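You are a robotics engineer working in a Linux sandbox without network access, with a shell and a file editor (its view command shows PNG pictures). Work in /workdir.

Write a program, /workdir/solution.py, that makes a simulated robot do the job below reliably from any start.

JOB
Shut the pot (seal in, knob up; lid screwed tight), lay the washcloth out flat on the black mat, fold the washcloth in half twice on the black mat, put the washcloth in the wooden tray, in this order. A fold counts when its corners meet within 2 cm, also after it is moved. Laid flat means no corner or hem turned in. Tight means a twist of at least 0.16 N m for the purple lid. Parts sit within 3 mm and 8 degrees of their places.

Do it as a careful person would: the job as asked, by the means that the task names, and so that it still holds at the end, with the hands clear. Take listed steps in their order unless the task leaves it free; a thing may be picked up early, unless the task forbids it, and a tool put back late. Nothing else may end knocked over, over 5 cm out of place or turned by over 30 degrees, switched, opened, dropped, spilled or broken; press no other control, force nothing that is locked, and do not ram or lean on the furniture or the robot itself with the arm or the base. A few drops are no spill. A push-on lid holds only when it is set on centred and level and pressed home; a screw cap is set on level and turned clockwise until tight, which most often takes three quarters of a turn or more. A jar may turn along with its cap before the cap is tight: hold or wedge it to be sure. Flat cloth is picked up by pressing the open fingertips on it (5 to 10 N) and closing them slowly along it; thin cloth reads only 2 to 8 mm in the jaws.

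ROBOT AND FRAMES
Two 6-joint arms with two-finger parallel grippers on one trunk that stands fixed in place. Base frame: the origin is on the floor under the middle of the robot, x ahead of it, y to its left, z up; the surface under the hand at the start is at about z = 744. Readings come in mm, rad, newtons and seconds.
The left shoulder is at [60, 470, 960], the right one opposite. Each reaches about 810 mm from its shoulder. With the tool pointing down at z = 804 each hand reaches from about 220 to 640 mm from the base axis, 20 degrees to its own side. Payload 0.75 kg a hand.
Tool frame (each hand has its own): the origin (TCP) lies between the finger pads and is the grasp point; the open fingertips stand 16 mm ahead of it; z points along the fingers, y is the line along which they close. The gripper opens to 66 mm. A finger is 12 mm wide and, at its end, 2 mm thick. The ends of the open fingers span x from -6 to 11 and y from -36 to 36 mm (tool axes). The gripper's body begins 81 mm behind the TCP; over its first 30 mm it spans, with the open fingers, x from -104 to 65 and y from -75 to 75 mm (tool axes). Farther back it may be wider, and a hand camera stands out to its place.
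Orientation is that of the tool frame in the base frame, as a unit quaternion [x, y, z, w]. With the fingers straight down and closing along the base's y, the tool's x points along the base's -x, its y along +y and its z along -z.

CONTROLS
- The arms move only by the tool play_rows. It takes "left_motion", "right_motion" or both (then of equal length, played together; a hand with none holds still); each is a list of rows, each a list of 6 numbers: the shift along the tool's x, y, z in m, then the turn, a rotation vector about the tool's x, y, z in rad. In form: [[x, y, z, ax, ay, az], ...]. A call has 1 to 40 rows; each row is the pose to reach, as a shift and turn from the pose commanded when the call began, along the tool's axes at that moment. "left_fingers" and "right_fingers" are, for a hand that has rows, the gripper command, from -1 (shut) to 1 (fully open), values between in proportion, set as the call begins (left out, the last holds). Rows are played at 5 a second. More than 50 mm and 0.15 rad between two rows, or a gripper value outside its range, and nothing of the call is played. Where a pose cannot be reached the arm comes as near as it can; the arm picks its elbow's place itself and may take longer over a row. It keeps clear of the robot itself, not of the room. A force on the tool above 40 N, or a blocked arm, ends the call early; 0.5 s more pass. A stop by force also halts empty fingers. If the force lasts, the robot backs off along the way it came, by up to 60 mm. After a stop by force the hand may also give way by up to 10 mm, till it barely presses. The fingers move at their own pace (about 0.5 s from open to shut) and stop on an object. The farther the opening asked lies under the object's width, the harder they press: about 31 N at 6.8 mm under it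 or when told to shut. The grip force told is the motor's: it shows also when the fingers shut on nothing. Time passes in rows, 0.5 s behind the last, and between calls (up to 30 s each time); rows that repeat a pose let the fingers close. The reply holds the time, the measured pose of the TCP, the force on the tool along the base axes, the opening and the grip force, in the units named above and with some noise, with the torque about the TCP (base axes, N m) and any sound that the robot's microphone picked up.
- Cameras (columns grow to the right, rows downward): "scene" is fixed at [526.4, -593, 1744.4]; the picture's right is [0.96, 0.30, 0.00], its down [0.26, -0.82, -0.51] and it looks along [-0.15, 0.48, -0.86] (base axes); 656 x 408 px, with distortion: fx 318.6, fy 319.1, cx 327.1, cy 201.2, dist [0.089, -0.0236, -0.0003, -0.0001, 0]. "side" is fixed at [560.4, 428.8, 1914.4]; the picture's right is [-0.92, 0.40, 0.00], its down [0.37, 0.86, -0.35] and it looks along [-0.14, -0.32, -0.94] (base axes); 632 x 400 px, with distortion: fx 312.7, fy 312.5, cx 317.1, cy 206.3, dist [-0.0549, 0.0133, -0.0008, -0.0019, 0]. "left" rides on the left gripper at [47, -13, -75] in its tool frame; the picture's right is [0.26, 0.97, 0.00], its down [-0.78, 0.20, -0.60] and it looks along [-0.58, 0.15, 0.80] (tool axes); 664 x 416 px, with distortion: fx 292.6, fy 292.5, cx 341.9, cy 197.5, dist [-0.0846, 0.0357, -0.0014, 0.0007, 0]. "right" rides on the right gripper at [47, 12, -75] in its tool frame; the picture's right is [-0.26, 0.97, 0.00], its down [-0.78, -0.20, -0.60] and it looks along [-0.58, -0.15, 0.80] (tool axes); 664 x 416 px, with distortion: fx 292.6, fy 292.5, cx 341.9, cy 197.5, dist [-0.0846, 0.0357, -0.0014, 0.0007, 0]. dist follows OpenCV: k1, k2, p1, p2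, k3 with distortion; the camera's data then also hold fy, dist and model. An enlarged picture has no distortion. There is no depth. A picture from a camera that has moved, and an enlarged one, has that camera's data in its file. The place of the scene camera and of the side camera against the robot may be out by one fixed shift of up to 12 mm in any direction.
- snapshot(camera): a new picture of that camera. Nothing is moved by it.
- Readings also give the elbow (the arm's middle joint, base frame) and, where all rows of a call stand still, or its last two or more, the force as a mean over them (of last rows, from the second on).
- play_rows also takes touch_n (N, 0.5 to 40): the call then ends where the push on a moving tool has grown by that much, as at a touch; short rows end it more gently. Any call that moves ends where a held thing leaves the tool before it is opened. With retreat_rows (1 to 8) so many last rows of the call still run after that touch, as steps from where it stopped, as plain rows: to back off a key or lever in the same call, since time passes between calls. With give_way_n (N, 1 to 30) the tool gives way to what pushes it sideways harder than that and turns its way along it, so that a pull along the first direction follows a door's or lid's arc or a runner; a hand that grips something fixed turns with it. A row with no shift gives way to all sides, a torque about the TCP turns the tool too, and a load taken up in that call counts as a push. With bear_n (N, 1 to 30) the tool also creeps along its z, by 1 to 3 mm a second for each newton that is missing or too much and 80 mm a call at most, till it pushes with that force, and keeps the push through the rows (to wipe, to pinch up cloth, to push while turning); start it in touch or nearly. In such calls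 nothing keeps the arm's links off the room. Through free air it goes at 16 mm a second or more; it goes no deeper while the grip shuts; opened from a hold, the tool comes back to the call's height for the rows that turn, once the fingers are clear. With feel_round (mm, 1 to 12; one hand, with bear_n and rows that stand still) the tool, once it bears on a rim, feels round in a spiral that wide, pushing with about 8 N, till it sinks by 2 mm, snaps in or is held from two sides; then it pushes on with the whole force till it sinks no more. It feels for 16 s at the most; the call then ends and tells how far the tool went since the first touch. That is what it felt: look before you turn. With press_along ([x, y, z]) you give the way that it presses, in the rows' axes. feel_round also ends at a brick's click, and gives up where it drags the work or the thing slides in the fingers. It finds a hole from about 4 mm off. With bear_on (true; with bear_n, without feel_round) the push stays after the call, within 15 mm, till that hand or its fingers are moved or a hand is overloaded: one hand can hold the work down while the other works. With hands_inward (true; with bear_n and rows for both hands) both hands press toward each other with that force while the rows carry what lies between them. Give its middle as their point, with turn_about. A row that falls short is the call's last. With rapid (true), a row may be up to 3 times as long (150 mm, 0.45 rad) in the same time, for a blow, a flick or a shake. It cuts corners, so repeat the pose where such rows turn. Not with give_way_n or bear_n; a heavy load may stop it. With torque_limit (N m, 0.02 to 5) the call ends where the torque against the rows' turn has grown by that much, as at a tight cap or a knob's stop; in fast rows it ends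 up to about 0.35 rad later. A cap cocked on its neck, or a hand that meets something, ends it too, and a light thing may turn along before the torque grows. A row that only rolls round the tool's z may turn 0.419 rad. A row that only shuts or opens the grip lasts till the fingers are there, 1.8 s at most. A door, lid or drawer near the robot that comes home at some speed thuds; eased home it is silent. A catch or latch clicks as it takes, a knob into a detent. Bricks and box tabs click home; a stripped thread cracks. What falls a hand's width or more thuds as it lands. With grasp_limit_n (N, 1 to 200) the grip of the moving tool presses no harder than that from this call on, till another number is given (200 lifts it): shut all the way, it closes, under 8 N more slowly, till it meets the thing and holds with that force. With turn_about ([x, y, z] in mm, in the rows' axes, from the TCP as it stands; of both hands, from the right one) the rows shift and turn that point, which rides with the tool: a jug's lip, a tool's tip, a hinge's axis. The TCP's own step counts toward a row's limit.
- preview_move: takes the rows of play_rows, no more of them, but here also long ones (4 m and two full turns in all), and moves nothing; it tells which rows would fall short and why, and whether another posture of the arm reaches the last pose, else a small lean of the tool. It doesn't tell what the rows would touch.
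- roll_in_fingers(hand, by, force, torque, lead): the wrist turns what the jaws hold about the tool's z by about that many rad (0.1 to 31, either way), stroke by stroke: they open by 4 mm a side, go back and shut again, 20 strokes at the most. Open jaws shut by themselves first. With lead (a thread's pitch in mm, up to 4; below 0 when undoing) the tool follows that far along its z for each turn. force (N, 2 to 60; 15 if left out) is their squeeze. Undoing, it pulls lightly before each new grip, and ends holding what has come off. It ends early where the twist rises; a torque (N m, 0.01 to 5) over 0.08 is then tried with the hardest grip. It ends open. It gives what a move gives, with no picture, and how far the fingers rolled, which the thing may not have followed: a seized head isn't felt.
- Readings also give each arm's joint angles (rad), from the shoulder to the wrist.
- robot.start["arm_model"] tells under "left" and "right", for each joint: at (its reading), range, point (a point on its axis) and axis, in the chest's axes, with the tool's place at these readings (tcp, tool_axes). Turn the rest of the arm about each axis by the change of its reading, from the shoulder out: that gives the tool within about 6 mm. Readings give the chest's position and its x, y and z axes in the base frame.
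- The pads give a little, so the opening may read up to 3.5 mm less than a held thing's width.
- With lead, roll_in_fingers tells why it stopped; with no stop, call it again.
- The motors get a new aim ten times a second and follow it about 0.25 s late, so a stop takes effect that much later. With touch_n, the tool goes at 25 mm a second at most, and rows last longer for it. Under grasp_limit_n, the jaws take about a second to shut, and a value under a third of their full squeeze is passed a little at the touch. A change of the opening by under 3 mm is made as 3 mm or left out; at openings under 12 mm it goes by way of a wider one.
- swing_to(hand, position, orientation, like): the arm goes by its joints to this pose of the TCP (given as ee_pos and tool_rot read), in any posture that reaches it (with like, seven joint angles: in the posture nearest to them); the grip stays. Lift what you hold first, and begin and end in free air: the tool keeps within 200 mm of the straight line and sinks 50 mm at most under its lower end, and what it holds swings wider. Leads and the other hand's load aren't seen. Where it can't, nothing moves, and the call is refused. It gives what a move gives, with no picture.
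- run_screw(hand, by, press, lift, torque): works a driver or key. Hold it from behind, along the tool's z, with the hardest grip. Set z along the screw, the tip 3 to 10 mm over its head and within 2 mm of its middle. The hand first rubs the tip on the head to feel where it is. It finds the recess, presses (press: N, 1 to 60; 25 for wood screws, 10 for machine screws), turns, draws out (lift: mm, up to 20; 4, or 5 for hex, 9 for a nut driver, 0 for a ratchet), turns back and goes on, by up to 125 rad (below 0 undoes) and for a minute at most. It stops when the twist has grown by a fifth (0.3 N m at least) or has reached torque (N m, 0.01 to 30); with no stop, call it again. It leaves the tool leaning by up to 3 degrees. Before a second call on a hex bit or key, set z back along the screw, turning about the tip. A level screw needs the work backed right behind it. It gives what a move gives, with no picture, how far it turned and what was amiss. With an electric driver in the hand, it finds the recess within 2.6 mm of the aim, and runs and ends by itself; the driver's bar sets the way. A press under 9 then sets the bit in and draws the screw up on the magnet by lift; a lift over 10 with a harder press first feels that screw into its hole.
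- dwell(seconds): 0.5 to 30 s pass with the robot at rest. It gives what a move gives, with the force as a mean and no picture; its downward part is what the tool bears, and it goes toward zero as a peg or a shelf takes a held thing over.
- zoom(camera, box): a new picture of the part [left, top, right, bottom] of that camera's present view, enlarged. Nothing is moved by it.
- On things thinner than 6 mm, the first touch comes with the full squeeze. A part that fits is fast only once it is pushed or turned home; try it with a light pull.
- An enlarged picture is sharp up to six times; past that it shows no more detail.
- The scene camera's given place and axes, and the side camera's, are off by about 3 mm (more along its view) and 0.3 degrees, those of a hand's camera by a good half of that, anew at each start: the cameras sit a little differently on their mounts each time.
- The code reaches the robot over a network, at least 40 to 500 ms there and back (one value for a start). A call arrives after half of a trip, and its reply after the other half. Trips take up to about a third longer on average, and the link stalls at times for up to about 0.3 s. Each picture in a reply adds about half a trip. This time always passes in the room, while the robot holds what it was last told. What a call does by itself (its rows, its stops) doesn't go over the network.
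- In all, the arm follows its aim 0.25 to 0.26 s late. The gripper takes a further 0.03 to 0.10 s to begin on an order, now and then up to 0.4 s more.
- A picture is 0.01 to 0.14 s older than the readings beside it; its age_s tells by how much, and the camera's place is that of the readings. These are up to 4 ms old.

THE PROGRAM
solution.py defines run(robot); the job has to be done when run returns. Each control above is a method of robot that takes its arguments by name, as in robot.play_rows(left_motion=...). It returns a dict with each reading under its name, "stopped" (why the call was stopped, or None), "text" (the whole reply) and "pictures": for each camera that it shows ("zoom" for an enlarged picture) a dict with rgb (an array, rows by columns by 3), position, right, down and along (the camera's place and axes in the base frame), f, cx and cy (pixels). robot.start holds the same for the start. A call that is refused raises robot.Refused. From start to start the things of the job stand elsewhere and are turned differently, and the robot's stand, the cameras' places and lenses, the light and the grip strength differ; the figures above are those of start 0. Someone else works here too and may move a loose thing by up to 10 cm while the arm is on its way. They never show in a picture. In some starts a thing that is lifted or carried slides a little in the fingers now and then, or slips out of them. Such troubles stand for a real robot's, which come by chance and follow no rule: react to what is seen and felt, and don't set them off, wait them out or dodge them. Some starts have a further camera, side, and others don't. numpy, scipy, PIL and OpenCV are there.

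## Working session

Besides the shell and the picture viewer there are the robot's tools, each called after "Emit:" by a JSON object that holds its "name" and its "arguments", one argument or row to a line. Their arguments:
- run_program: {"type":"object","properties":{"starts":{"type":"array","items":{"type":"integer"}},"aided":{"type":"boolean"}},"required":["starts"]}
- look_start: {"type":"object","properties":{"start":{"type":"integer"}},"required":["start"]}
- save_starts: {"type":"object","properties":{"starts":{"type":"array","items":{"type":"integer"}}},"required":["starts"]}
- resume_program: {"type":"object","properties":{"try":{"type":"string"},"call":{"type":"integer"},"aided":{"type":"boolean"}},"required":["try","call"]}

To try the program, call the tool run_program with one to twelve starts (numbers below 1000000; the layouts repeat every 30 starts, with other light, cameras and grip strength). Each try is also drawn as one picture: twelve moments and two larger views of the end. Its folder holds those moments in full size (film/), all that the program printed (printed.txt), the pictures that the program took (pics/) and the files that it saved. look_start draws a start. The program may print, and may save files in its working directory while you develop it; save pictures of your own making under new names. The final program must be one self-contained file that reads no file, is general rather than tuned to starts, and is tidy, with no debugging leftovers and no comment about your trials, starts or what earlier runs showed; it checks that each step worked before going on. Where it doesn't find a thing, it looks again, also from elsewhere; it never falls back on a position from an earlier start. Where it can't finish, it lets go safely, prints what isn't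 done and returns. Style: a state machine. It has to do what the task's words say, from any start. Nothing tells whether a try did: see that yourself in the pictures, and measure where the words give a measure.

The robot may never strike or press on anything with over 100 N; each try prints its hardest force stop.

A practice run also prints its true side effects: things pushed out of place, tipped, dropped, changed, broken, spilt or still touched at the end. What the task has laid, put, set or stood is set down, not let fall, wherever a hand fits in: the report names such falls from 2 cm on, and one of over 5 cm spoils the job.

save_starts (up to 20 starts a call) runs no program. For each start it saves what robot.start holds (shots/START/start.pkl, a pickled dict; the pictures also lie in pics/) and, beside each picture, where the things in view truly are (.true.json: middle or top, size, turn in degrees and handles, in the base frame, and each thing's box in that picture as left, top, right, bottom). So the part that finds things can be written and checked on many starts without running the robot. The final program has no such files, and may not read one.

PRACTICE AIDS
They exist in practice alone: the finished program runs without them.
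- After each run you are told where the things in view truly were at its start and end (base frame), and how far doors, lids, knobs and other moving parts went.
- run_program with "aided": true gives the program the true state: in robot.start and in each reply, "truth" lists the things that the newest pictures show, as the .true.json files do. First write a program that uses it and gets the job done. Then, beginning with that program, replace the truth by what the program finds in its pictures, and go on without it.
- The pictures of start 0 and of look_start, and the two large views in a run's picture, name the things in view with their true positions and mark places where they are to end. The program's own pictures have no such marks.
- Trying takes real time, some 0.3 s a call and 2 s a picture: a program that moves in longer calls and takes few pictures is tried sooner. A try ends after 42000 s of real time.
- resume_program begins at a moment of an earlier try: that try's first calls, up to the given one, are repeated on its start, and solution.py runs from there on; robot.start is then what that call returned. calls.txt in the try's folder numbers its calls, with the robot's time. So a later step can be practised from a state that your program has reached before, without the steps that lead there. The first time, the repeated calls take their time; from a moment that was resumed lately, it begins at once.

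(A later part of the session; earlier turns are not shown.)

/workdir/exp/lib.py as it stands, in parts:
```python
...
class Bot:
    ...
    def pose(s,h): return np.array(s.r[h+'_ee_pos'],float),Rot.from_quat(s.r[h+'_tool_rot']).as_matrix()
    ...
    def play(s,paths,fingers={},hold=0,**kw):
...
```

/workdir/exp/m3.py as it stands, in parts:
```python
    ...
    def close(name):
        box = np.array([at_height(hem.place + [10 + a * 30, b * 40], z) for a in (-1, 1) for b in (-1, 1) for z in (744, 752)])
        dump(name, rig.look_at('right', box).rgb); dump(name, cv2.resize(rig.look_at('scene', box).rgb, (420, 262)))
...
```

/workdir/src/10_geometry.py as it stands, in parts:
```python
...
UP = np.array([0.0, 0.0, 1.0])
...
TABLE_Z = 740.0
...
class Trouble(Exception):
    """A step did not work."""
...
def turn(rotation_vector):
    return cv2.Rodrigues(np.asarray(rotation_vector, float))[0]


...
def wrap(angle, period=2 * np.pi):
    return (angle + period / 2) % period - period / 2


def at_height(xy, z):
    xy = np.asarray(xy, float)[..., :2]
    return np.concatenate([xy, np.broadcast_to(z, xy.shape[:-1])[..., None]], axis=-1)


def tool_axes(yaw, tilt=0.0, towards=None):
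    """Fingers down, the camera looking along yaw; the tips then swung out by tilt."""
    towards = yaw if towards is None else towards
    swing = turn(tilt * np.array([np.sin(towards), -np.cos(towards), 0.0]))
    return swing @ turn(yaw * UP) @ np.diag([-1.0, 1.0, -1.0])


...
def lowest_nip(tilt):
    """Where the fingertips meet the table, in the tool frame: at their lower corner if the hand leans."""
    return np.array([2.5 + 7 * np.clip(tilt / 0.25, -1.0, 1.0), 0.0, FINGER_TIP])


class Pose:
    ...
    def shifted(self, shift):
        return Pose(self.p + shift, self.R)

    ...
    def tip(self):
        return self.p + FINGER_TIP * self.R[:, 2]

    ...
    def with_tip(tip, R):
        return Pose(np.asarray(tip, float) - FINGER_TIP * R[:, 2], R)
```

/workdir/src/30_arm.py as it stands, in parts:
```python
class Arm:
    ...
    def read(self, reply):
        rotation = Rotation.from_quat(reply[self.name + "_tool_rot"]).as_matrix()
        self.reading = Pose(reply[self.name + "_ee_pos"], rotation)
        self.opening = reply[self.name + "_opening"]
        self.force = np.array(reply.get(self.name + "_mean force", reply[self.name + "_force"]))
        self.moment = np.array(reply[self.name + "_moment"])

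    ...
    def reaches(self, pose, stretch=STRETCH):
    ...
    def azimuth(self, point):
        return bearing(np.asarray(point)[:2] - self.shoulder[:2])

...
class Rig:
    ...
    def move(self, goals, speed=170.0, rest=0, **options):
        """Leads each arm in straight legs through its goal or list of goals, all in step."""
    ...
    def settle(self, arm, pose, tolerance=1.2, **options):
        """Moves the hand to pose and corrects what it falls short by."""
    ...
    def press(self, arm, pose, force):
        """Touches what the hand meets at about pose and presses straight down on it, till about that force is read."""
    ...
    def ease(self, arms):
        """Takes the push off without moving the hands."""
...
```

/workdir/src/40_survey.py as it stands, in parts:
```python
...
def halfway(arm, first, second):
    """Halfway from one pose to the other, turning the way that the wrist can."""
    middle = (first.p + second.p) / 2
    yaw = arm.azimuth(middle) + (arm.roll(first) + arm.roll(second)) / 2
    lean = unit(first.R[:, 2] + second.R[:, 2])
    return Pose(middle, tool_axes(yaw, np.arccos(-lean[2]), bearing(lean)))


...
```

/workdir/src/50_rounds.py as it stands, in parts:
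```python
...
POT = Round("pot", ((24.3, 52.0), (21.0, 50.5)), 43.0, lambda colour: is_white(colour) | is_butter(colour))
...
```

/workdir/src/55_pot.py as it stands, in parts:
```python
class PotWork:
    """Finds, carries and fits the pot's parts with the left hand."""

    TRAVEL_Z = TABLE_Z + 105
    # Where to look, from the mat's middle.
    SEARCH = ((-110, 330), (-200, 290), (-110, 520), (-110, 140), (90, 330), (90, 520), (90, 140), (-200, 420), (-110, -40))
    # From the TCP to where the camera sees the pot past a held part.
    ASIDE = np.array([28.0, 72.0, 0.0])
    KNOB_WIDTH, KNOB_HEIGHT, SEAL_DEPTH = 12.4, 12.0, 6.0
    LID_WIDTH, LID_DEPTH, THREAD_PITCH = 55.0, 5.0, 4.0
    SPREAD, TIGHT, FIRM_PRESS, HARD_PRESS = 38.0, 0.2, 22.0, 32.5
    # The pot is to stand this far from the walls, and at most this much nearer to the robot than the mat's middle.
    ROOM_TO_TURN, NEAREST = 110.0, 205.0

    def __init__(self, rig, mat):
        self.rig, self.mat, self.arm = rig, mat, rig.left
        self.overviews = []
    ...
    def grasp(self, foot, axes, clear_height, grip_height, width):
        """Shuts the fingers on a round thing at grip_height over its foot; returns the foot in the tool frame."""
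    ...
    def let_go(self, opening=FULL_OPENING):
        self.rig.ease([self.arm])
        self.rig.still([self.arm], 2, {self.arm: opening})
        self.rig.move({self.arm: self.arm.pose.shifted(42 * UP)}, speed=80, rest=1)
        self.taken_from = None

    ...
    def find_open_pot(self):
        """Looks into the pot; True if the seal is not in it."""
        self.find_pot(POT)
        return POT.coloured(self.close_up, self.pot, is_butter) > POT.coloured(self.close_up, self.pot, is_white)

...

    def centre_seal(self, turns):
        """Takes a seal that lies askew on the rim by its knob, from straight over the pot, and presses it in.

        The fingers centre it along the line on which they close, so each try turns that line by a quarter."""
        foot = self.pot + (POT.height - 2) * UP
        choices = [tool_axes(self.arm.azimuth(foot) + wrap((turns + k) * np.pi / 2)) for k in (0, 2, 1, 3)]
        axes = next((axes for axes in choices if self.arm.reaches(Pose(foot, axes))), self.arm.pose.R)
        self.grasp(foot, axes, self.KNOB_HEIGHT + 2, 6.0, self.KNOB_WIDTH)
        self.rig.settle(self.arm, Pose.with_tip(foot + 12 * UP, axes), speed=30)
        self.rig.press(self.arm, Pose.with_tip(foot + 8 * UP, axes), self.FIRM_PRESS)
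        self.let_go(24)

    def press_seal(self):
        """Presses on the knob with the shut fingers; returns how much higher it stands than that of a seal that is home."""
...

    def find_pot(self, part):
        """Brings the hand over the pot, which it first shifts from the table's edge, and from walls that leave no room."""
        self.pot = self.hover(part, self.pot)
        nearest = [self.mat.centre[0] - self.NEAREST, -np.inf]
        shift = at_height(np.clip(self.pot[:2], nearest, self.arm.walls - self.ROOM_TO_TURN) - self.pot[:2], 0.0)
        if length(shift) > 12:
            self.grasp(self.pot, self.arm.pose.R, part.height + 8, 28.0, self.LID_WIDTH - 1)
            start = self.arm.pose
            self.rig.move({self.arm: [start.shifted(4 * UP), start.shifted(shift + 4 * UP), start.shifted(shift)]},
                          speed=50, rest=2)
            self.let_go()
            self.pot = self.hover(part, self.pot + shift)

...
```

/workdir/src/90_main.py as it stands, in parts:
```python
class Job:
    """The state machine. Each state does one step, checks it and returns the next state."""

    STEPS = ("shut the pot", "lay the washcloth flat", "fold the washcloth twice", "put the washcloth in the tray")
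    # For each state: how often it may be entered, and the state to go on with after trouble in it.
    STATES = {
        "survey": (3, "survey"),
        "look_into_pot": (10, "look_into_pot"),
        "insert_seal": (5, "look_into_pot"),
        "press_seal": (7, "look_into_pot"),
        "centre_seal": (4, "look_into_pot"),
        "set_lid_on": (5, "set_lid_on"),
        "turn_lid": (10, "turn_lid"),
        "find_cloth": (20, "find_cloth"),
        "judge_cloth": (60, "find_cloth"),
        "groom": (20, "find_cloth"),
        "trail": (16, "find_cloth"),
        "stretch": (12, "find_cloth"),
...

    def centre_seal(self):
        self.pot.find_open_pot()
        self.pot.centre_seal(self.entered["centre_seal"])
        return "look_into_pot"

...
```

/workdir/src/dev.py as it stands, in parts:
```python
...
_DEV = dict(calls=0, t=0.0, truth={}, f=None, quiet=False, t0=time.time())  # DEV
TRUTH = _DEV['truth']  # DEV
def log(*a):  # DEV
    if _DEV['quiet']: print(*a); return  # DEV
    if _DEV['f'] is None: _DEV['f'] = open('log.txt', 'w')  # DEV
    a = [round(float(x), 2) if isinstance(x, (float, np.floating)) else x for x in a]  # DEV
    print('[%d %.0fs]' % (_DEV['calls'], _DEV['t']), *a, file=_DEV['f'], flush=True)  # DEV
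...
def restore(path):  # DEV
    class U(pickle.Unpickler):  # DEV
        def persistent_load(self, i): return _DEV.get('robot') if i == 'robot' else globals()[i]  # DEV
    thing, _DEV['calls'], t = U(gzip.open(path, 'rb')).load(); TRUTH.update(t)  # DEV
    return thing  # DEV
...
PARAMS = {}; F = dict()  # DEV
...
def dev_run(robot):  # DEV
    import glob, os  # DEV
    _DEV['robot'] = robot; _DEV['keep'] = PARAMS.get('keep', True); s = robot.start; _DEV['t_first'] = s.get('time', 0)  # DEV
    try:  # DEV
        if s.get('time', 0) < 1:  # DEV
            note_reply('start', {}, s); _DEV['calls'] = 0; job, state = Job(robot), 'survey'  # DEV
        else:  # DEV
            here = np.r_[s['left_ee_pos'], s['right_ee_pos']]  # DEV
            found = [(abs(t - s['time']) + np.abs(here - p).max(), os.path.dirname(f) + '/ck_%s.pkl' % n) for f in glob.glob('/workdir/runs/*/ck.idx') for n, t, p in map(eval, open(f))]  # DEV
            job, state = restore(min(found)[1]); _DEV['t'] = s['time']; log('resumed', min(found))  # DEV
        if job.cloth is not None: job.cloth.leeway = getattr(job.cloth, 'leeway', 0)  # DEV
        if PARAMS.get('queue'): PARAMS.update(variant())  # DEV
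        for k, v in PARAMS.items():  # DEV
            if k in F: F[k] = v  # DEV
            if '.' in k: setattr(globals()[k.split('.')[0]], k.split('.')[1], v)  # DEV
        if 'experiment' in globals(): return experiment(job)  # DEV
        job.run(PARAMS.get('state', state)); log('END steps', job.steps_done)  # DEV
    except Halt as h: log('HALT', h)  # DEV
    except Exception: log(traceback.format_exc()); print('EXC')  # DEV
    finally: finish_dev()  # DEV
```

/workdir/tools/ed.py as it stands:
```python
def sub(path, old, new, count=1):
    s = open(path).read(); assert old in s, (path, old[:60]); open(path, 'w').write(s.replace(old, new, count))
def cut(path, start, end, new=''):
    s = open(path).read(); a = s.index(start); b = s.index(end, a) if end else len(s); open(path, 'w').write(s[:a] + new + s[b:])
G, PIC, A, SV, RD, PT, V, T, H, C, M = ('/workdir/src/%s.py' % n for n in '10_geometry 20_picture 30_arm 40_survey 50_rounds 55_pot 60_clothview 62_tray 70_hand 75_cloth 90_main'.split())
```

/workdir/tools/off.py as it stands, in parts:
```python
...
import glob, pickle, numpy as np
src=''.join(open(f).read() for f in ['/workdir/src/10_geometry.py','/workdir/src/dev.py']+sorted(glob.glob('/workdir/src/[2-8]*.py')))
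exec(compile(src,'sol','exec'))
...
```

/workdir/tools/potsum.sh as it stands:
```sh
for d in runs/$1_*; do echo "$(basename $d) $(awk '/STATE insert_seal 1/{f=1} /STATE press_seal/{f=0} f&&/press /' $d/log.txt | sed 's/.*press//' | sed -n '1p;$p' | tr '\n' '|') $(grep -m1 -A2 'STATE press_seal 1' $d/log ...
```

```bash
cd /workdir && PYTHONPATH=tools python3 - <<'E'
from ed import *
sub('src/dev.py',"""            job, state = restore(min(found)[1]); _DEV['t'] = s['time']; log('resumed', min(found))  # DEV
""","""            job, state = restore(PARAMS.get('ck') or min(found)[1]); _DEV['t'] = s['time']; log('resumed', min(found))  # DEV
            if PARAMS.get('ck'):  # DEV
                for a in job.rig.arms: a.read(s); a.strain = np.zeros(6)  # DEV
""")
E
cat > exp/p7.py <<'E'
def experiment(job):
    pot=job.pot; rig=job.rig; arm=pot.arm
    pot.pot=at_height(arm.pose.tip,TABLE_Z)
    def T():
        log('T', TRUTH['body butter pot']['centre'], TRUTH['white seal']['centre'], TRUTH['white seal']['tilt'], TRUTH['white seal']['foot_top_z'])
    pot.find_open_pot(); T()
    pot.press_seal()
    pot.find_open_pot(); T()
E
./mk 'peek=1,ck="/workdir/runs/188_start114/ck_063_set_lid_on.pkl"' exp/p7.py; sed -n 26,46p runs/187_start114/calls.txt | tr '\n' ';'
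```

```text
26 34.4 s zoom;27 36.4 s play_rows;28 37.7 s play_rows;29 39.2 s play_rows;30 42.4 s play_rows;31 42.6 s zoom;32 43.0 s zoom;33 45.6 s play_rows;34 46.9 s play_rows;35 48.3 s play_rows;36 49.6 s play_rows;37 51.0 s play_rows;38 52.3 s play_rows;39 53.7 s play_rows;40 55.0 s play_rows;41 56.5 s play_rows;42 58.1 s play_rows;43 59.6 s play_rows;44 61.6 s play_rows;45 61.8 s zoom;46 63.4 s play_rows;
```

Emit:
{"name": "resume_program", "arguments": {
  "try": "187_start114",
  "call": 44,
  "aided": true
}}

```text
start 114: the program ran to its end; ended at 80 s after 14 calls; force stops 0; side effects: none; picture: runs/189_start114/film.png
truly, at the start (base frame, mm): body butter pot middle [332.0, 393.0, 766.0], turned -32.0 degrees; white seal middle [302.0, 480.0, 746.0], turned 97.0 degrees; purple lid middle [416.0, 602.0, 750.0], turned 58.0 degrees; washcloth middle [567.0, 470.0, 764.0], its own corners [[575.0, 477.0, 741.0], [606.0, 374.0, 748.0], [503.0, 510.0, 741.0], [573.0, 600.0, 745.0]], 23% lying open; black mat top [490.0, 100.0, 744.0], turned -90.0 degrees; cloth tray top [522.0, -302.0, 746.0], turned -96.0 degrees; wooden tray middle [522.0, -302.0, 754.0], turned -96.0 degrees
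truly, at the end (base frame, mm): body butter pot middle [332.0, 393.0, 766.0], turned -32.0 degrees; white seal middle [331.0, 393.0, 795.0], turned 80.0 degrees; purple lid middle [416.0, 602.0, 750.0], turned 58.0 degrees; washcloth middle [567.0, 470.0, 764.0], its own corners [[575.0, 477.0, 741.0], [606.0, 374.0, 748.0], [503.0, 510.0, 741.0], [573.0, 600.0, 745.0]], 23% lying open; black mat top [490.0, 100.0, 744.0], turned -90.0 degrees; cloth tray top [522.0, -302.0, 746.0], turned -96.0 degrees; wooden tray middle [522.0, -302.0, 754.0], turned -96.0 degrees
```

```bash
cd /workdir && cat runs/189*/log.txt | cut -c1-170
```

```text
[63 62s] resumed (np.float64(100.19999999999999), '/workdir/runs/188_start114/ck_029_insert_seal.pkl')
[64 62s] measure pot [337.1 404.1 740. ] 0.54 1.0
[64 62s] T [332.0, 393.0, 766.0] [331.0, 393.0, 795.0] 10 [785.0, 805.0]
[66 65s]    settle [ 4.  -1.8  1.7] [-0.3 -0.7 -0.6]
[67 66s]    settle [ 0.1  0.8 -0.7] [ 0.1 -0.1  0.2]
[68 68s]    press touch [-6.5  1.9 29.9] [ 0.1 -0.5  3.5]
[69 70s]    press 13.0 [-0.3 -0.9 26.5] [-0.  -0.5  0.1]
[70 71s]    press 16.31 [ 1.5  0.2 25. ] [-0.  -0.5  0.1]
[71 72s]    press 20.45 [ 2.9 -0.2 30.3] [-0.  -0.4  0.1]
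[72 74s]    press 21.67 [ 0.7 -0.5 31.9] [-0.  -0.4  0.1]
[72 74s] knob rise 5.14
[75 78s] grip yaw -13.37 tilt 0.0 cost 0.0
[77 80s] measure pot [331.9 403.8 743. ] 0.48 0.98
[77 80s] T [332.0, 393.0, 766.0] [331.0, 393.0, 795.0] 9 [785.0, 805.0]
[77 80s] real seconds 58.1
```

```bash
cd /workdir && grep -n "def lowest_nip" -A8 src/*.py && grep -n "def with_tip" -A4 src/*.py && cat > exp/p7.py <<'E'
def press_seal(self):
    arm, rig = self.arm, self.rig
    axes = arm.pose.R
    rim = Pose.with_tip(self.pot + POT.height * UP, axes)
    rig.move({arm: rim.shifted(20 * UP)}, speed=80, rest=2, openings={arm: 43})
    rig.settle(arm, rim.shifted(6 * UP), speed=40)
    rig.press(arm, rim.shifted(-1.0 * UP), 12)
    rim_z = arm.pose.p[2]
    log('rim', rim_z - rim.p[2])
    rim = rim.shifted((rim_z - rim.p[2]) * UP)
    rig.ease([arm])
    rig.move({arm: rim.shifted(6 * UP)}, speed=40)
    rig.settle(arm, rim.shifted(5 * UP), speed=40, openings={arm: 26})
    rig.press(arm, rim.shifted(-3 * UP), 28)
    for k in range(3):
        pushed = arm.aim
        stopped = rig.play({arm: [Pose(pushed.p, pushed.R @ turn(a * UP)) for a in np.arange(0.12, 0.8, 0.12)]}, touching=True)
        log('twist', arm.force, arm.pose.p - rim.p, stopped)
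    self.let_go(26)

def experiment(job):
    pot=job.pot; rig=job.rig; arm=pot.arm
    pot.pot=at_height(arm.pose.tip,TABLE_Z)
    def T():
        log('T', TRUTH['body butter pot']['centre'], TRUTH['body butter pot']['yaw'], TRUTH['white seal']['centre'], TRUTH['white seal']['tilt'], TRUTH['white seal']['foot_top_z'])
    pot.find_open_pot(); T()
    press_seal(pot)
    pot.find_open_pot(); T()
E
./mk 'peek=1,ck="/workdir/runs/188_start114/ck_063_set_lid_on.pkl"' exp/p7.py
```

```text
src/10_geometry.py:77:def lowest_nip(tilt):
src/10_geometry.py-78-    """Where the fingertips meet the table, in the tool frame: at their lower corner if the hand leans."""
src/10_geometry.py-79-    return np.array([2.5 + 7 * np.clip(tilt / 0.25, -1.0, 1.0), 0.0, FINGER_TIP])
src/10_geometry.py-80-
src/10_geometry.py-81-
src/10_geometry.py-82-class Pose:
src/10_geometry.py-83-    def __init__(self, p, R):
src/10_geometry.py-84-        self.p = np.array(p, float)
src/10_geometry.py-85-        self.R = np.array(R, float)
src/10_geometry.py:108:    def with_tip(tip, R):
src/10_geometry.py-109-        return Pose(np.asarray(tip, float) - FINGER_TIP * R[:, 2], R)
src/10_geometry.py-110-
src/10_geometry.py-111-
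```

Emit:
{"name": "resume_program", "arguments": {
  "try": "187_start114",
  "call": 44,
  "aided": true
}}

```text
start 114: the program ran to its end; ended at 92 s after 19 calls; force stops 0; side effects: none; picture: runs/190_start114/film.png
truly, at the start (base frame, mm): body butter pot middle [332.0, 393.0, 766.0], turned -32.0 degrees; white seal middle [302.0, 480.0, 746.0], turned 97.0 degrees; purple lid middle [416.0, 602.0, 750.0], turned 58.0 degrees; washcloth middle [567.0, 470.0, 764.0], its own corners [[575.0, 477.0, 741.0], [606.0, 374.0, 748.0], [503.0, 510.0, 741.0], [573.0, 600.0, 745.0]], 23% lying open; black mat top [490.0, 100.0, 744.0], turned -90.0 degrees; cloth tray top [522.0, -302.0, 746.0], turned -96.0 degrees; wooden tray middle [522.0, -302.0, 754.0], turned -96.0 degrees
truly, at the end (base frame, mm): body butter pot middle [323.0, 394.0, 766.0], turned -124.0 degrees; white seal middle [323.0, 395.0, 792.0], turned -16.0 degrees; purple lid middle [416.0, 602.0, 750.0], turned 58.0 degrees; washcloth middle [567.0, 470.0, 764.0], its own corners [[575.0, 477.0, 741.0], [606.0, 374.0, 748.0], [503.0, 510.0, 741.0], [573.0, 600.0, 745.0]], 23% lying open; black mat top [490.0, 100.0, 744.0], turned -90.0 degrees; cloth tray top [522.0, -302.0, 746.0], turned -96.0 degrees; wooden tray middle [522.0, -302.0, 754.0], turned -96.0 degrees
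```

```bash
cd /workdir && cat runs/190*/log.txt | cut -c1-170
```

```text
[63 62s] resumed (np.float64(100.19999999999999), '/workdir/runs/188_start114/ck_029_insert_seal.pkl')
[64 62s] measure pot [337.1 404.1 740. ] 0.55 1.0
[64 62s] T [332.0, 393.0, 766.0] -32.0 [331.0, 393.0, 795.0] 10 [785.0, 805.0]
[66 65s]    settle [ 0.1 -0.5  0.5] [-0.1 -0.3 -0.6]
[67 67s]    press touch [-1.2  0.8 11.4] [0.1 0.3 1.9]
[67 67s] rim 0.88
[70 71s]    settle [-0.  -0.  -0.1] [ 0.2 -0.  -0. ]
[71 72s]    press touch [-2.1  1.8 21.4] [1.  0.  3.9]
[72 74s]    press 11.2 [ 5.3 -0.9  4.9] [0.2 0.1 0.2]
[73 75s]    press 23.91 [ 3.1  0.3 25.4] [-0.1  0.1  0.2]
[74 76s]    press 25.32 [ 2.4  0.8 27.9] [-0.1  0.1  0.2]
[75 78s] twist [-2.3  1.5 28.4] [-6.5  3.3 -3.5] None
[76 80s] twist [-1.1  1.1 21.8] [-6.4  3.5 -3.8] None
[77 82s] twist [ 0.6  1.9 22.9] [-5.6  4.2 -3.7] None
[80 87s] grip yaw -13.37 tilt 0.0 cost 0.0
[82 92s] measure pot [328.2 405.1 740. ] 0.53 1.0
[82 92s] T [323.0, 394.0, 766.0] -124.0 [323.0, 395.0, 792.0] 0 [786.0, 799.0]
[82 92s] real seconds 27.21
```

```bash
cd /workdir && cat tools/ed.py && PYTHONPATH=tools python3 - <<'E'
from ed import *
s=open(PT).read()
a=s.index("    def centre_seal(self, turns):"); b=s.index("    def find_pot(self, part):")
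s=s[:a]+'''    def turned_axes(self, quarters):
        """The hand's axes over the pot, so many quarter turns from the arm's own heading if there is room."""
        rim = self.pot + POT.height * UP
        choices = [tool_axes(self.arm.azimuth(rim) + wrap((quarters + k) * np.pi / 2)) for k in (0, 2, 1, 3)]
        return next((axes for axes in choices if self.arm.reaches(Pose.with_tip(rim, axes))), self.arm.pose.R)

    def centre_seal(self, quarters):
        """Takes a seal that lies askew on the rim by its knob, from straight over the pot, and presses it in.

        The fingers centre it along the line on which they close."""
        foot, axes = self.pot + (POT.height - 2) * UP, self.turned_axes(quarters)
        self.grasp(foot, axes, self.KNOB_HEIGHT + 2, 6.0, self.KNOB_WIDTH)
        self.rig.settle(self.arm, Pose.with_tip(foot + 12 * UP, axes), speed=30)
        self.rig.press(self.arm, Pose.with_tip(foot + 8 * UP, axes), self.FIRM_PRESS)
        self.let_go(24)

    def press_seal(self, quarters):
        """Feels for the rim, then presses the seal on both sides of its knob; returns how far under the rim it lies."""
        arm, rig, axes = self.arm, self.rig, self.turned_axes(quarters)
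        rim = Pose(self.pot + POT.height * UP - axes @ lowest_nip(0.0), axes)
        above = rim.shifted(20 * UP)
        rig.move({arm: [halfway(arm, arm.pose, above), above]}, speed=80, rest=2, openings={arm: self.RIM_WIDTH})
        if rig.settle(arm, rim.shifted(6 * UP), speed=40) or rig.press(arm, rim, 14):
            return 0.0
        rim = rim.shifted((arm.pose.p[2] - rim.p[2]) * UP)
        rig.ease([arm])
        rig.move({arm: rim.shifted(6 * UP)}, speed=40)
        rig.settle(arm, rim.shifted(5 * UP), speed=40, openings={arm: self.STRADDLE})
        rig.press(arm, rim.shifted(-2 * UP), self.HARD_PRESS)
        depth = rim.p[2] - arm.pose.p[2]
        log("knob rise", -depth, "rim", rim.tip[2] - 792)  # DEV
        self.let_go(self.STRADDLE)
        return depth

'''+s[b:]
s=s.replace("KNOB_WIDTH, KNOB_HEIGHT, SEAL_DEPTH = 12.4, 12.0, 6.0","KNOB_WIDTH, KNOB_HEIGHT, STRADDLE, RIM_WIDTH = 12.4, 12.0, 26.0, 44.0")
open(PT,'w').write(s)
s=open(M).read()
a=s.index("    def press_seal(self):"); b=s.index("    def centre_seal(self):")
s=s[:a]+'''    def press_seal(self):
        """A seal that is not home is pressed again crosswise, and if that does not help it is centred anew."""
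        presses = self.entered["press_seal"]
        depth = self.pot.press_seal(presses - 1)
        self.seal_is_out = depth > 7.5
        if not self.seal_is_out and depth > (2.2 if presses < 3 else 1.5):
            return "set_lid_on"
        if self.seal_is_out or presses % 3:
            raise Trouble("the seal is not home")
        return "centre_seal"

'''+s[b:]
s=s.replace('"look_into_pot": (10,','"look_into_pot": (14,').replace('"press_seal": (7,','"press_seal": (10,')
open(M,'w').write(s)
E
grep -n SEAL_DEPTH src/*.py; ./mk 'peek=1,checkpoints=1,keep=0,halt_at=("set_lid_on",)'
python3 - <<'E'
s=open('/workdir/src/dev.py').read()
E
```

```text
def sub(path, old, new, count=1):
    s = open(path).read(); assert old in s, (path, old[:60]); open(path, 'w').write(s.replace(old, new, count))
def cut(path, start, end, new=''):
    s = open(path).read(); a = s.index(start); b = s.index(end, a) if end else len(s); open(path, 'w').write(s[:a] + new + s[b:])
G, PIC, A, SV, RD, PT, V, T, H, C, M = ('/workdir/src/%s.py' % n for n in '10_geometry 20_picture 30_arm 40_survey 50_rounds 55_pot 60_clothview 62_tray 70_hand 75_cloth 90_main'.split())
```

Emit:
{"name": "run_program", "arguments": {
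  "starts": [114,45,65,71,83,55,39,49],
  "aided": true
}}

```text
start 114: the program ran to its end; ended at 81 s after 58 calls; force stops 0; side effects: none; picture: runs/191_start114/film.png
truly, at the start (base frame, mm): body butter pot middle [332.0, 393.0, 766.0], turned -32.0 degrees; white seal middle [302.0, 480.0, 746.0], turned 97.0 degrees; purple lid middle [416.0, 602.0, 750.0], turned 58.0 degrees; washcloth middle [567.0, 470.0, 764.0], its own corners [[575.0, 477.0, 741.0], [606.0, 374.0, 748.0], [503.0, 510.0, 741.0], [573.0, 600.0, 745.0]], 23% lying open; black mat top [490.0, 100.0, 744.0], turned -90.0 degrees; cloth tray top [522.0, -302.0, 746.0], turned -96.0 degrees; wooden tray middle [522.0, -302.0, 754.0], turned -96.0 degrees
truly, at the end (base frame, mm): body butter pot middle [329.0, 394.0, 766.0], turned -33.0 degrees; white seal middle [328.0, 394.0, 792.0], turned 78.0 degrees; purple lid middle [416.0, 602.0, 750.0], turned 58.0 degrees; washcloth middle [567.0, 470.0, 764.0], its own corners [[575.0, 477.0, 741.0], [606.0, 374.0, 748.0], [503.0, 510.0, 741.0], [573.0, 600.0, 745.0]], 23% lying open; black mat top [490.0, 100.0, 744.0], turned -90.0 degrees; cloth tray top [522.0, -302.0, 746.0], turned -96.0 degrees; wooden tray middle [522.0, -302.0, 754.0], turned -96.0 degrees

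start 45: the program ran to its end; ended at 97 s after 60 calls; force stops 0; side effects: none; picture: runs/191_start45/film.png
truly, at the start (base frame, mm): body butter pot middle [352.0, 399.0, 766.0], turned -26.0 degrees; white seal middle [276.0, 403.0, 746.0], turned 6.0 degrees; purple lid middle [342.0, 508.0, 750.0], turned 153.0 degrees; washcloth middle [564.0, 402.0, 757.0], its own corners [[608.0, 405.0, 745.0], [610.0, 311.0, 741.0], [512.0, 449.0, 741.0], [533.0, 547.0, 742.0]], 31% lying open; black mat top [490.0, 50.0, 744.0], turned -90.0 degrees; cloth tray top [571.0, -327.0, 746.0], turned -93.0 degrees
truly, at the end (base frame, mm): body butter pot middle [352.0, 399.0, 766.0], turned -26.0 degrees; white seal middle [351.0, 399.0, 792.0], turned 2.0 degrees; purple lid middle [342.0, 508.0, 750.0], turned 153.0 degrees; washcloth middle [564.0, 402.0, 757.0], its own corners [[608.0, 405.0, 745.0], [610.0, 311.0, 741.0], [512.0, 449.0, 741.0], [533.0, 547.0, 742.0]], 31% lying open; black mat top [490.0, 50.0, 744.0], turned -90.0 degrees; cloth tray top [571.0, -327.0, 746.0], turned -93.0 degrees; wooden tray middle [571.0, -327.0, 754.0], turned -93.0 degrees

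start 65: the program ran to its end; ended at 82 s after 61 calls; force stops 0; side effects: none; picture: runs/191_start65/film.png
truly, at the start (base frame, mm): body butter pot middle [383.0, 323.0, 766.0], turned -111.0 degrees; white seal middle [490.0, 378.0, 746.0], turned 61.0 degrees; purple lid middle [498.0, 569.0, 750.0], turned 11.0 degrees; washcloth middle [660.0, 394.0, 758.0], its own corners [[692.0, 398.0, 742.0], [716.0, 312.0, 741.0], [614.0, 452.0, 741.0], [624.0, 522.0, 741.0]], 30% lying open; black mat top [590.0, 50.0, 744.0], turned -90.0 degrees; cloth tray top [661.0, -351.0, 746.0], turned -107.0 degrees
truly, at the end (base frame, mm): body butter pot middle [385.0, 323.0, 766.0], turned -111.0 degrees; white seal middle [384.0, 323.0, 792.0], turned 50.0 degrees; purple lid middle [498.0, 569.0, 750.0], turned 11.0 degrees; washcloth middle [660.0, 394.0, 758.0], its own corners [[692.0, 398.0, 742.0], [716.0, 312.0, 741.0], [614.0, 452.0, 741.0], [624.0, 522.0, 741.0]], 30% lying open; black mat top [590.0, 50.0, 744.0], turned -90.0 degrees; cloth tray top [661.0, -351.0, 746.0], turned -107.0 degrees

start 71: the program ran to its end; ended at 84 s after 65 calls; force stops 0; side effects: none; picture: runs/191_start71/film.png
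truly, at the start (base frame, mm): body butter pot middle [298.0, 301.0, 766.0], turned -161.0 degrees; white seal middle [233.0, 428.0, 746.0], turned 97.0 degrees; purple lid middle [333.0, 467.0, 750.0], turned -138.0 degrees; washcloth middle [534.0, 377.0, 756.0], its own corners [[569.0, 379.0, 746.0], [573.0, 287.0, 741.0], [475.0, 414.0, 741.0], [500.0, 529.0, 744.0]], 29% lying open; black mat top [440.0, 0.0, 744.0], turned -90.0 degrees; cloth tray top [498.0, -369.0, 746.0], turned -84.0 degrees
truly, at the end (base frame, mm): body butter pot middle [295.0, 305.0, 766.0], turned -161.0 degrees; white seal middle [294.0, 305.0, 792.0], turned 76.0 degrees; purple lid middle [333.0, 467.0, 750.0], turned -138.0 degrees; washcloth middle [534.0, 377.0, 756.0], its own corners [[569.0, 379.0, 746.0], [573.0, 287.0, 741.0], [475.0, 414.0, 741.0], [500.0, 529.0, 744.0]], 29% lying open; black mat top [440.0, 0.0, 744.0], turned -90.0 degrees; cloth tray top [498.0, -369.0, 746.0], turned -84.0 degrees; wooden tray middle [498.0, -369.0, 754.0], turned -84.0 degrees

start 83: the program ran to its end; ended at 76 s after 63 calls; force stops 0; side effects: none; picture: runs/191_start83/film.png
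truly, at the start (base frame, mm): body butter pot middle [316.0, 413.0, 766.0], turned -118.0 degrees; white seal middle [238.0, 442.0, 746.0], turned -86.0 degrees; purple lid middle [277.0, 526.0, 750.0], turned -117.0 degrees; washcloth middle [508.0, 464.0, 760.0], its own corners [[530.0, 458.0, 741.0], [565.0, 387.0, 741.0], [420.0, 462.0, 742.0], [456.0, 606.0, 743.0]], 32% lying open; black mat top [440.0, 100.0, 744.0], turned -90.0 degrees; cloth tray top [457.0, -309.0, 746.0], turned -98.0 degrees; wooden tray middle [457.0, -309.0, 754.0], turned -98.0 degrees
truly, at the end (base frame, mm): body butter pot middle [310.0, 414.0, 766.0], turned -118.0 degrees; white seal middle [310.0, 414.0, 792.0], turned -88.0 degrees; purple lid middle [277.0, 526.0, 750.0], turned -117.0 degrees; washcloth middle [508.0, 464.0, 760.0], its own corners [[530.0, 458.0, 741.0], [565.0, 387.0, 741.0], [420.0, 462.0, 742.0], [456.0, 606.0, 743.0]], 32% lying open; black mat top [440.0, 100.0, 744.0], turned -90.0 degrees; cloth tray top [457.0, -309.0, 746.0], turned -98.0 degrees; wooden tray middle [457.0, -309.0, 754.0], turned -98.0 degrees

start 55: the program ran to its end; ended at 91 s after 74 calls; force stops 0; side effects: none; picture: runs/191_start55/film.png
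truly, at the start (base frame, mm): body butter pot middle [305.0, 290.0, 766.0], turned 112.0 degrees; white seal middle [452.0, 281.0, 746.0], turned -134.0 degrees; purple lid middle [493.0, 537.0, 750.0], turned 129.0 degrees; washcloth middle [597.0, 358.0, 758.0], its own corners [[633.0, 369.0, 745.0], [647.0, 263.0, 755.0], [536.0, 333.0, 742.0], [540.0, 493.0, 742.0]], 34% lying open; black mat top [540.0, 0.0, 744.0], turned -90.0 degrees; cloth tray top [560.0, -387.0, 746.0], turned -90.0 degrees
truly, at the end (base frame, mm): body butter pot middle [336.0, 290.0, 766.0], turned 112.0 degrees; white seal middle [335.0, 291.0, 792.0], turned -141.0 degrees; purple lid middle [493.0, 537.0, 750.0], turned 129.0 degrees; washcloth middle [597.0, 358.0, 758.0], its own corners [[633.0, 369.0, 745.0], [647.0, 263.0, 755.0], [536.0, 333.0, 742.0], [540.0, 493.0, 742.0]], 34% lying open; black mat top [540.0, 0.0, 744.0], turned -90.0 degrees; cloth tray top [560.0, -387.0, 746.0], turned -90.0 degrees; wooden tray middle [560.0, -387.0, 754.0], turned -90.0 degrees

start 39: the program ran to its end; ended at 80 s after 62 calls; force stops 0; side effects: none; picture: runs/191_start39/film.png
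truly, at the start (base frame, mm): body butter pot middle [306.0, 319.0, 766.0], turned -93.0 degrees; white seal middle [394.0, 351.0, 746.0], turned 6.0 degrees; purple lid middle [368.0, 487.0, 750.0], turned 169.0 degrees; washcloth middle [550.0, 413.0, 762.0], its own corners [[563.0, 410.0, 741.0], [593.0, 322.0, 746.0], [496.0, 465.0, 741.0], [568.0, 547.0, 744.0]], 24% lying open; black mat top [490.0, 50.0, 744.0], turned -90.0 degrees; cloth tray top [534.0, -301.0, 746.0], turned -90.0 degrees
truly, at the end (base frame, mm): body butter pot middle [307.0, 319.0, 766.0], turned -93.0 degrees; white seal middle [306.0, 319.0, 792.0], turned -7.0 degrees; purple lid middle [368.0, 487.0, 750.0], turned 169.0 degrees; washcloth middle [550.0, 413.0, 762.0], its own corners [[563.0, 410.0, 741.0], [593.0, 322.0, 746.0], [496.0, 465.0, 741.0], [568.0, 547.0, 744.0]], 24% lying open; black mat top [490.0, 50.0, 744.0], turned -90.0 degrees; cloth tray top [534.0, -301.0, 746.0], turned -90.0 degrees; wooden tray middle [534.0, -301.0, 754.0], turned -90.0 degrees

start 49: the program ran to its end; ended at 88 s after 63 calls; force stops 0; side effects: none; picture: runs/191_start49/film.png
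truly, at the start (base frame, mm): body butter pot middle [336.0, 286.0, 766.0], turned 176.0 degrees; white seal middle [451.0, 560.0, 746.0], turned 86.0 degrees; purple lid middle [317.0, 384.0, 750.0], turned -173.0 degrees; washcloth middle [551.0, 314.0, 756.0], its own corners [[587.0, 313.0, 741.0], [618.0, 223.0, 750.0], [498.0, 308.0, 741.0], [502.0, 458.0, 742.0]], 37% lying open; black mat top [490.0, 0.0, 744.0], turned -90.0 degrees; cloth tray top [483.0, -407.0, 746.0], turned -109.0 degrees
truly, at the end (base frame, mm): body butter pot middle [336.0, 286.0, 766.0], turned 176.0 degrees; white seal middle [335.0, 286.0, 792.0], turned 31.0 degrees; purple lid middle [317.0, 384.0, 750.0], turned -173.0 degrees; washcloth middle [551.0, 314.0, 756.0], its own corners [[587.0, 313.0, 741.0], [618.0, 223.0, 750.0], [498.0, 308.0, 741.0], [502.0, 458.0, 742.0]], 37% lying open; black mat top [490.0, 0.0, 744.0], turned -90.0 degrees; cloth tray top [483.0, -407.0, 746.0], turned -109.0 degrees; wooden tray middle [483.0, -407.0, 754.0], turned -109.0 degrees
```

```bash
cd /workdir && sh tools/potsum.sh 191; grep -h "stopped\|TROUBLE" runs/191*/log.txt
```

```text
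191_start114  touch [ 1.7 -0.6  3.6] [-0.9 -0.7 -0.9]| 15.77 [ 1.2  0.8 20.2] [-0.7 -0.4 -0.4]| tilt 1 [790.0, 804.0] rise  -3.89 rim 1.0  lid  strokes  0
191_start39  touch [-0.9  0.2 13.9] [ 1.7 -0.8  1.8]| 21.9 [ 4.  -2.9 24.3] [ 0.5 -0.1 -2.2]| tilt 0 [786.0, 798.0] rise  -3.86 rim 1.16  lid  strokes  0
191_start45  touch [ 0.9 -0.6  2.3] [ 0.6  0.6 -0.9]| 28.14 [ 4.2  0.2 22.4] [-0.7  1.  -5.9]| tilt 0 [786.0, 798.0] rise  -3.85 rim -0.87  lid  strokes  0
191_start49  touch [ 0.7 -0.4  3.5] [-0.9  1.1 -1.2]| 26.99 [ 5.2 -3.4 20.9] [-2.1  1.2 -5.3]| tilt 0 [786.0, 799.0] rise  -3.94 rim 2.34  lid  strokes  0
191_start55  touch [-0.1 -0.1  9. ] [-0.4 -0.5  0.1]| 28.25 [ 5.4 -3.1 19.9] [-3.   1.7 -4.8]| tilt 1 [786.0, 799.0] rise  -3.49 rim 2.51  lid  strokes  0
191_start65  touch [-0.4 -0.1  5.8] [ 0.1 -0.3 -0.4]| 14.14 [-2.4  1.2 20.5] [ 0.  -0.1 -0.4]| tilt 1 [790.0, 804.0] rise  -3.74 rim 2.27  lid  strokes  0
191_start71  touch [-2.7  1.2  2.8] [-1.5  0.4 -0.6]| 24.59 [ 2.6 -2.4 22.6] [-0.4  0.7 -3.5]| tilt 9 [785.0, 806.0] rise  -3.66 rim 1.5  lid  strokes  0
191_start83  touch [0.6 0.2 2.9] [-1.   0.5 -0.6]| 20.43 [ 3.8 -0.4 20.4] [-1.3  0.6 -1.6]| tilt 4 [788.0, 804.0] rise  -3.85 rim 0.15  lid  strokes  0
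```

```bash
cd /workdir && PYTHONPATH=tools python3 - <<'E'
from ed import *
sub(M,"depth > (2.2 if presses < 3 else 1.5):","depth > 2.5:")
E
./mk 'skip_pot=1,peek=1,checkpoints=1,halt_time=1300'
```

```text
(no output)
```

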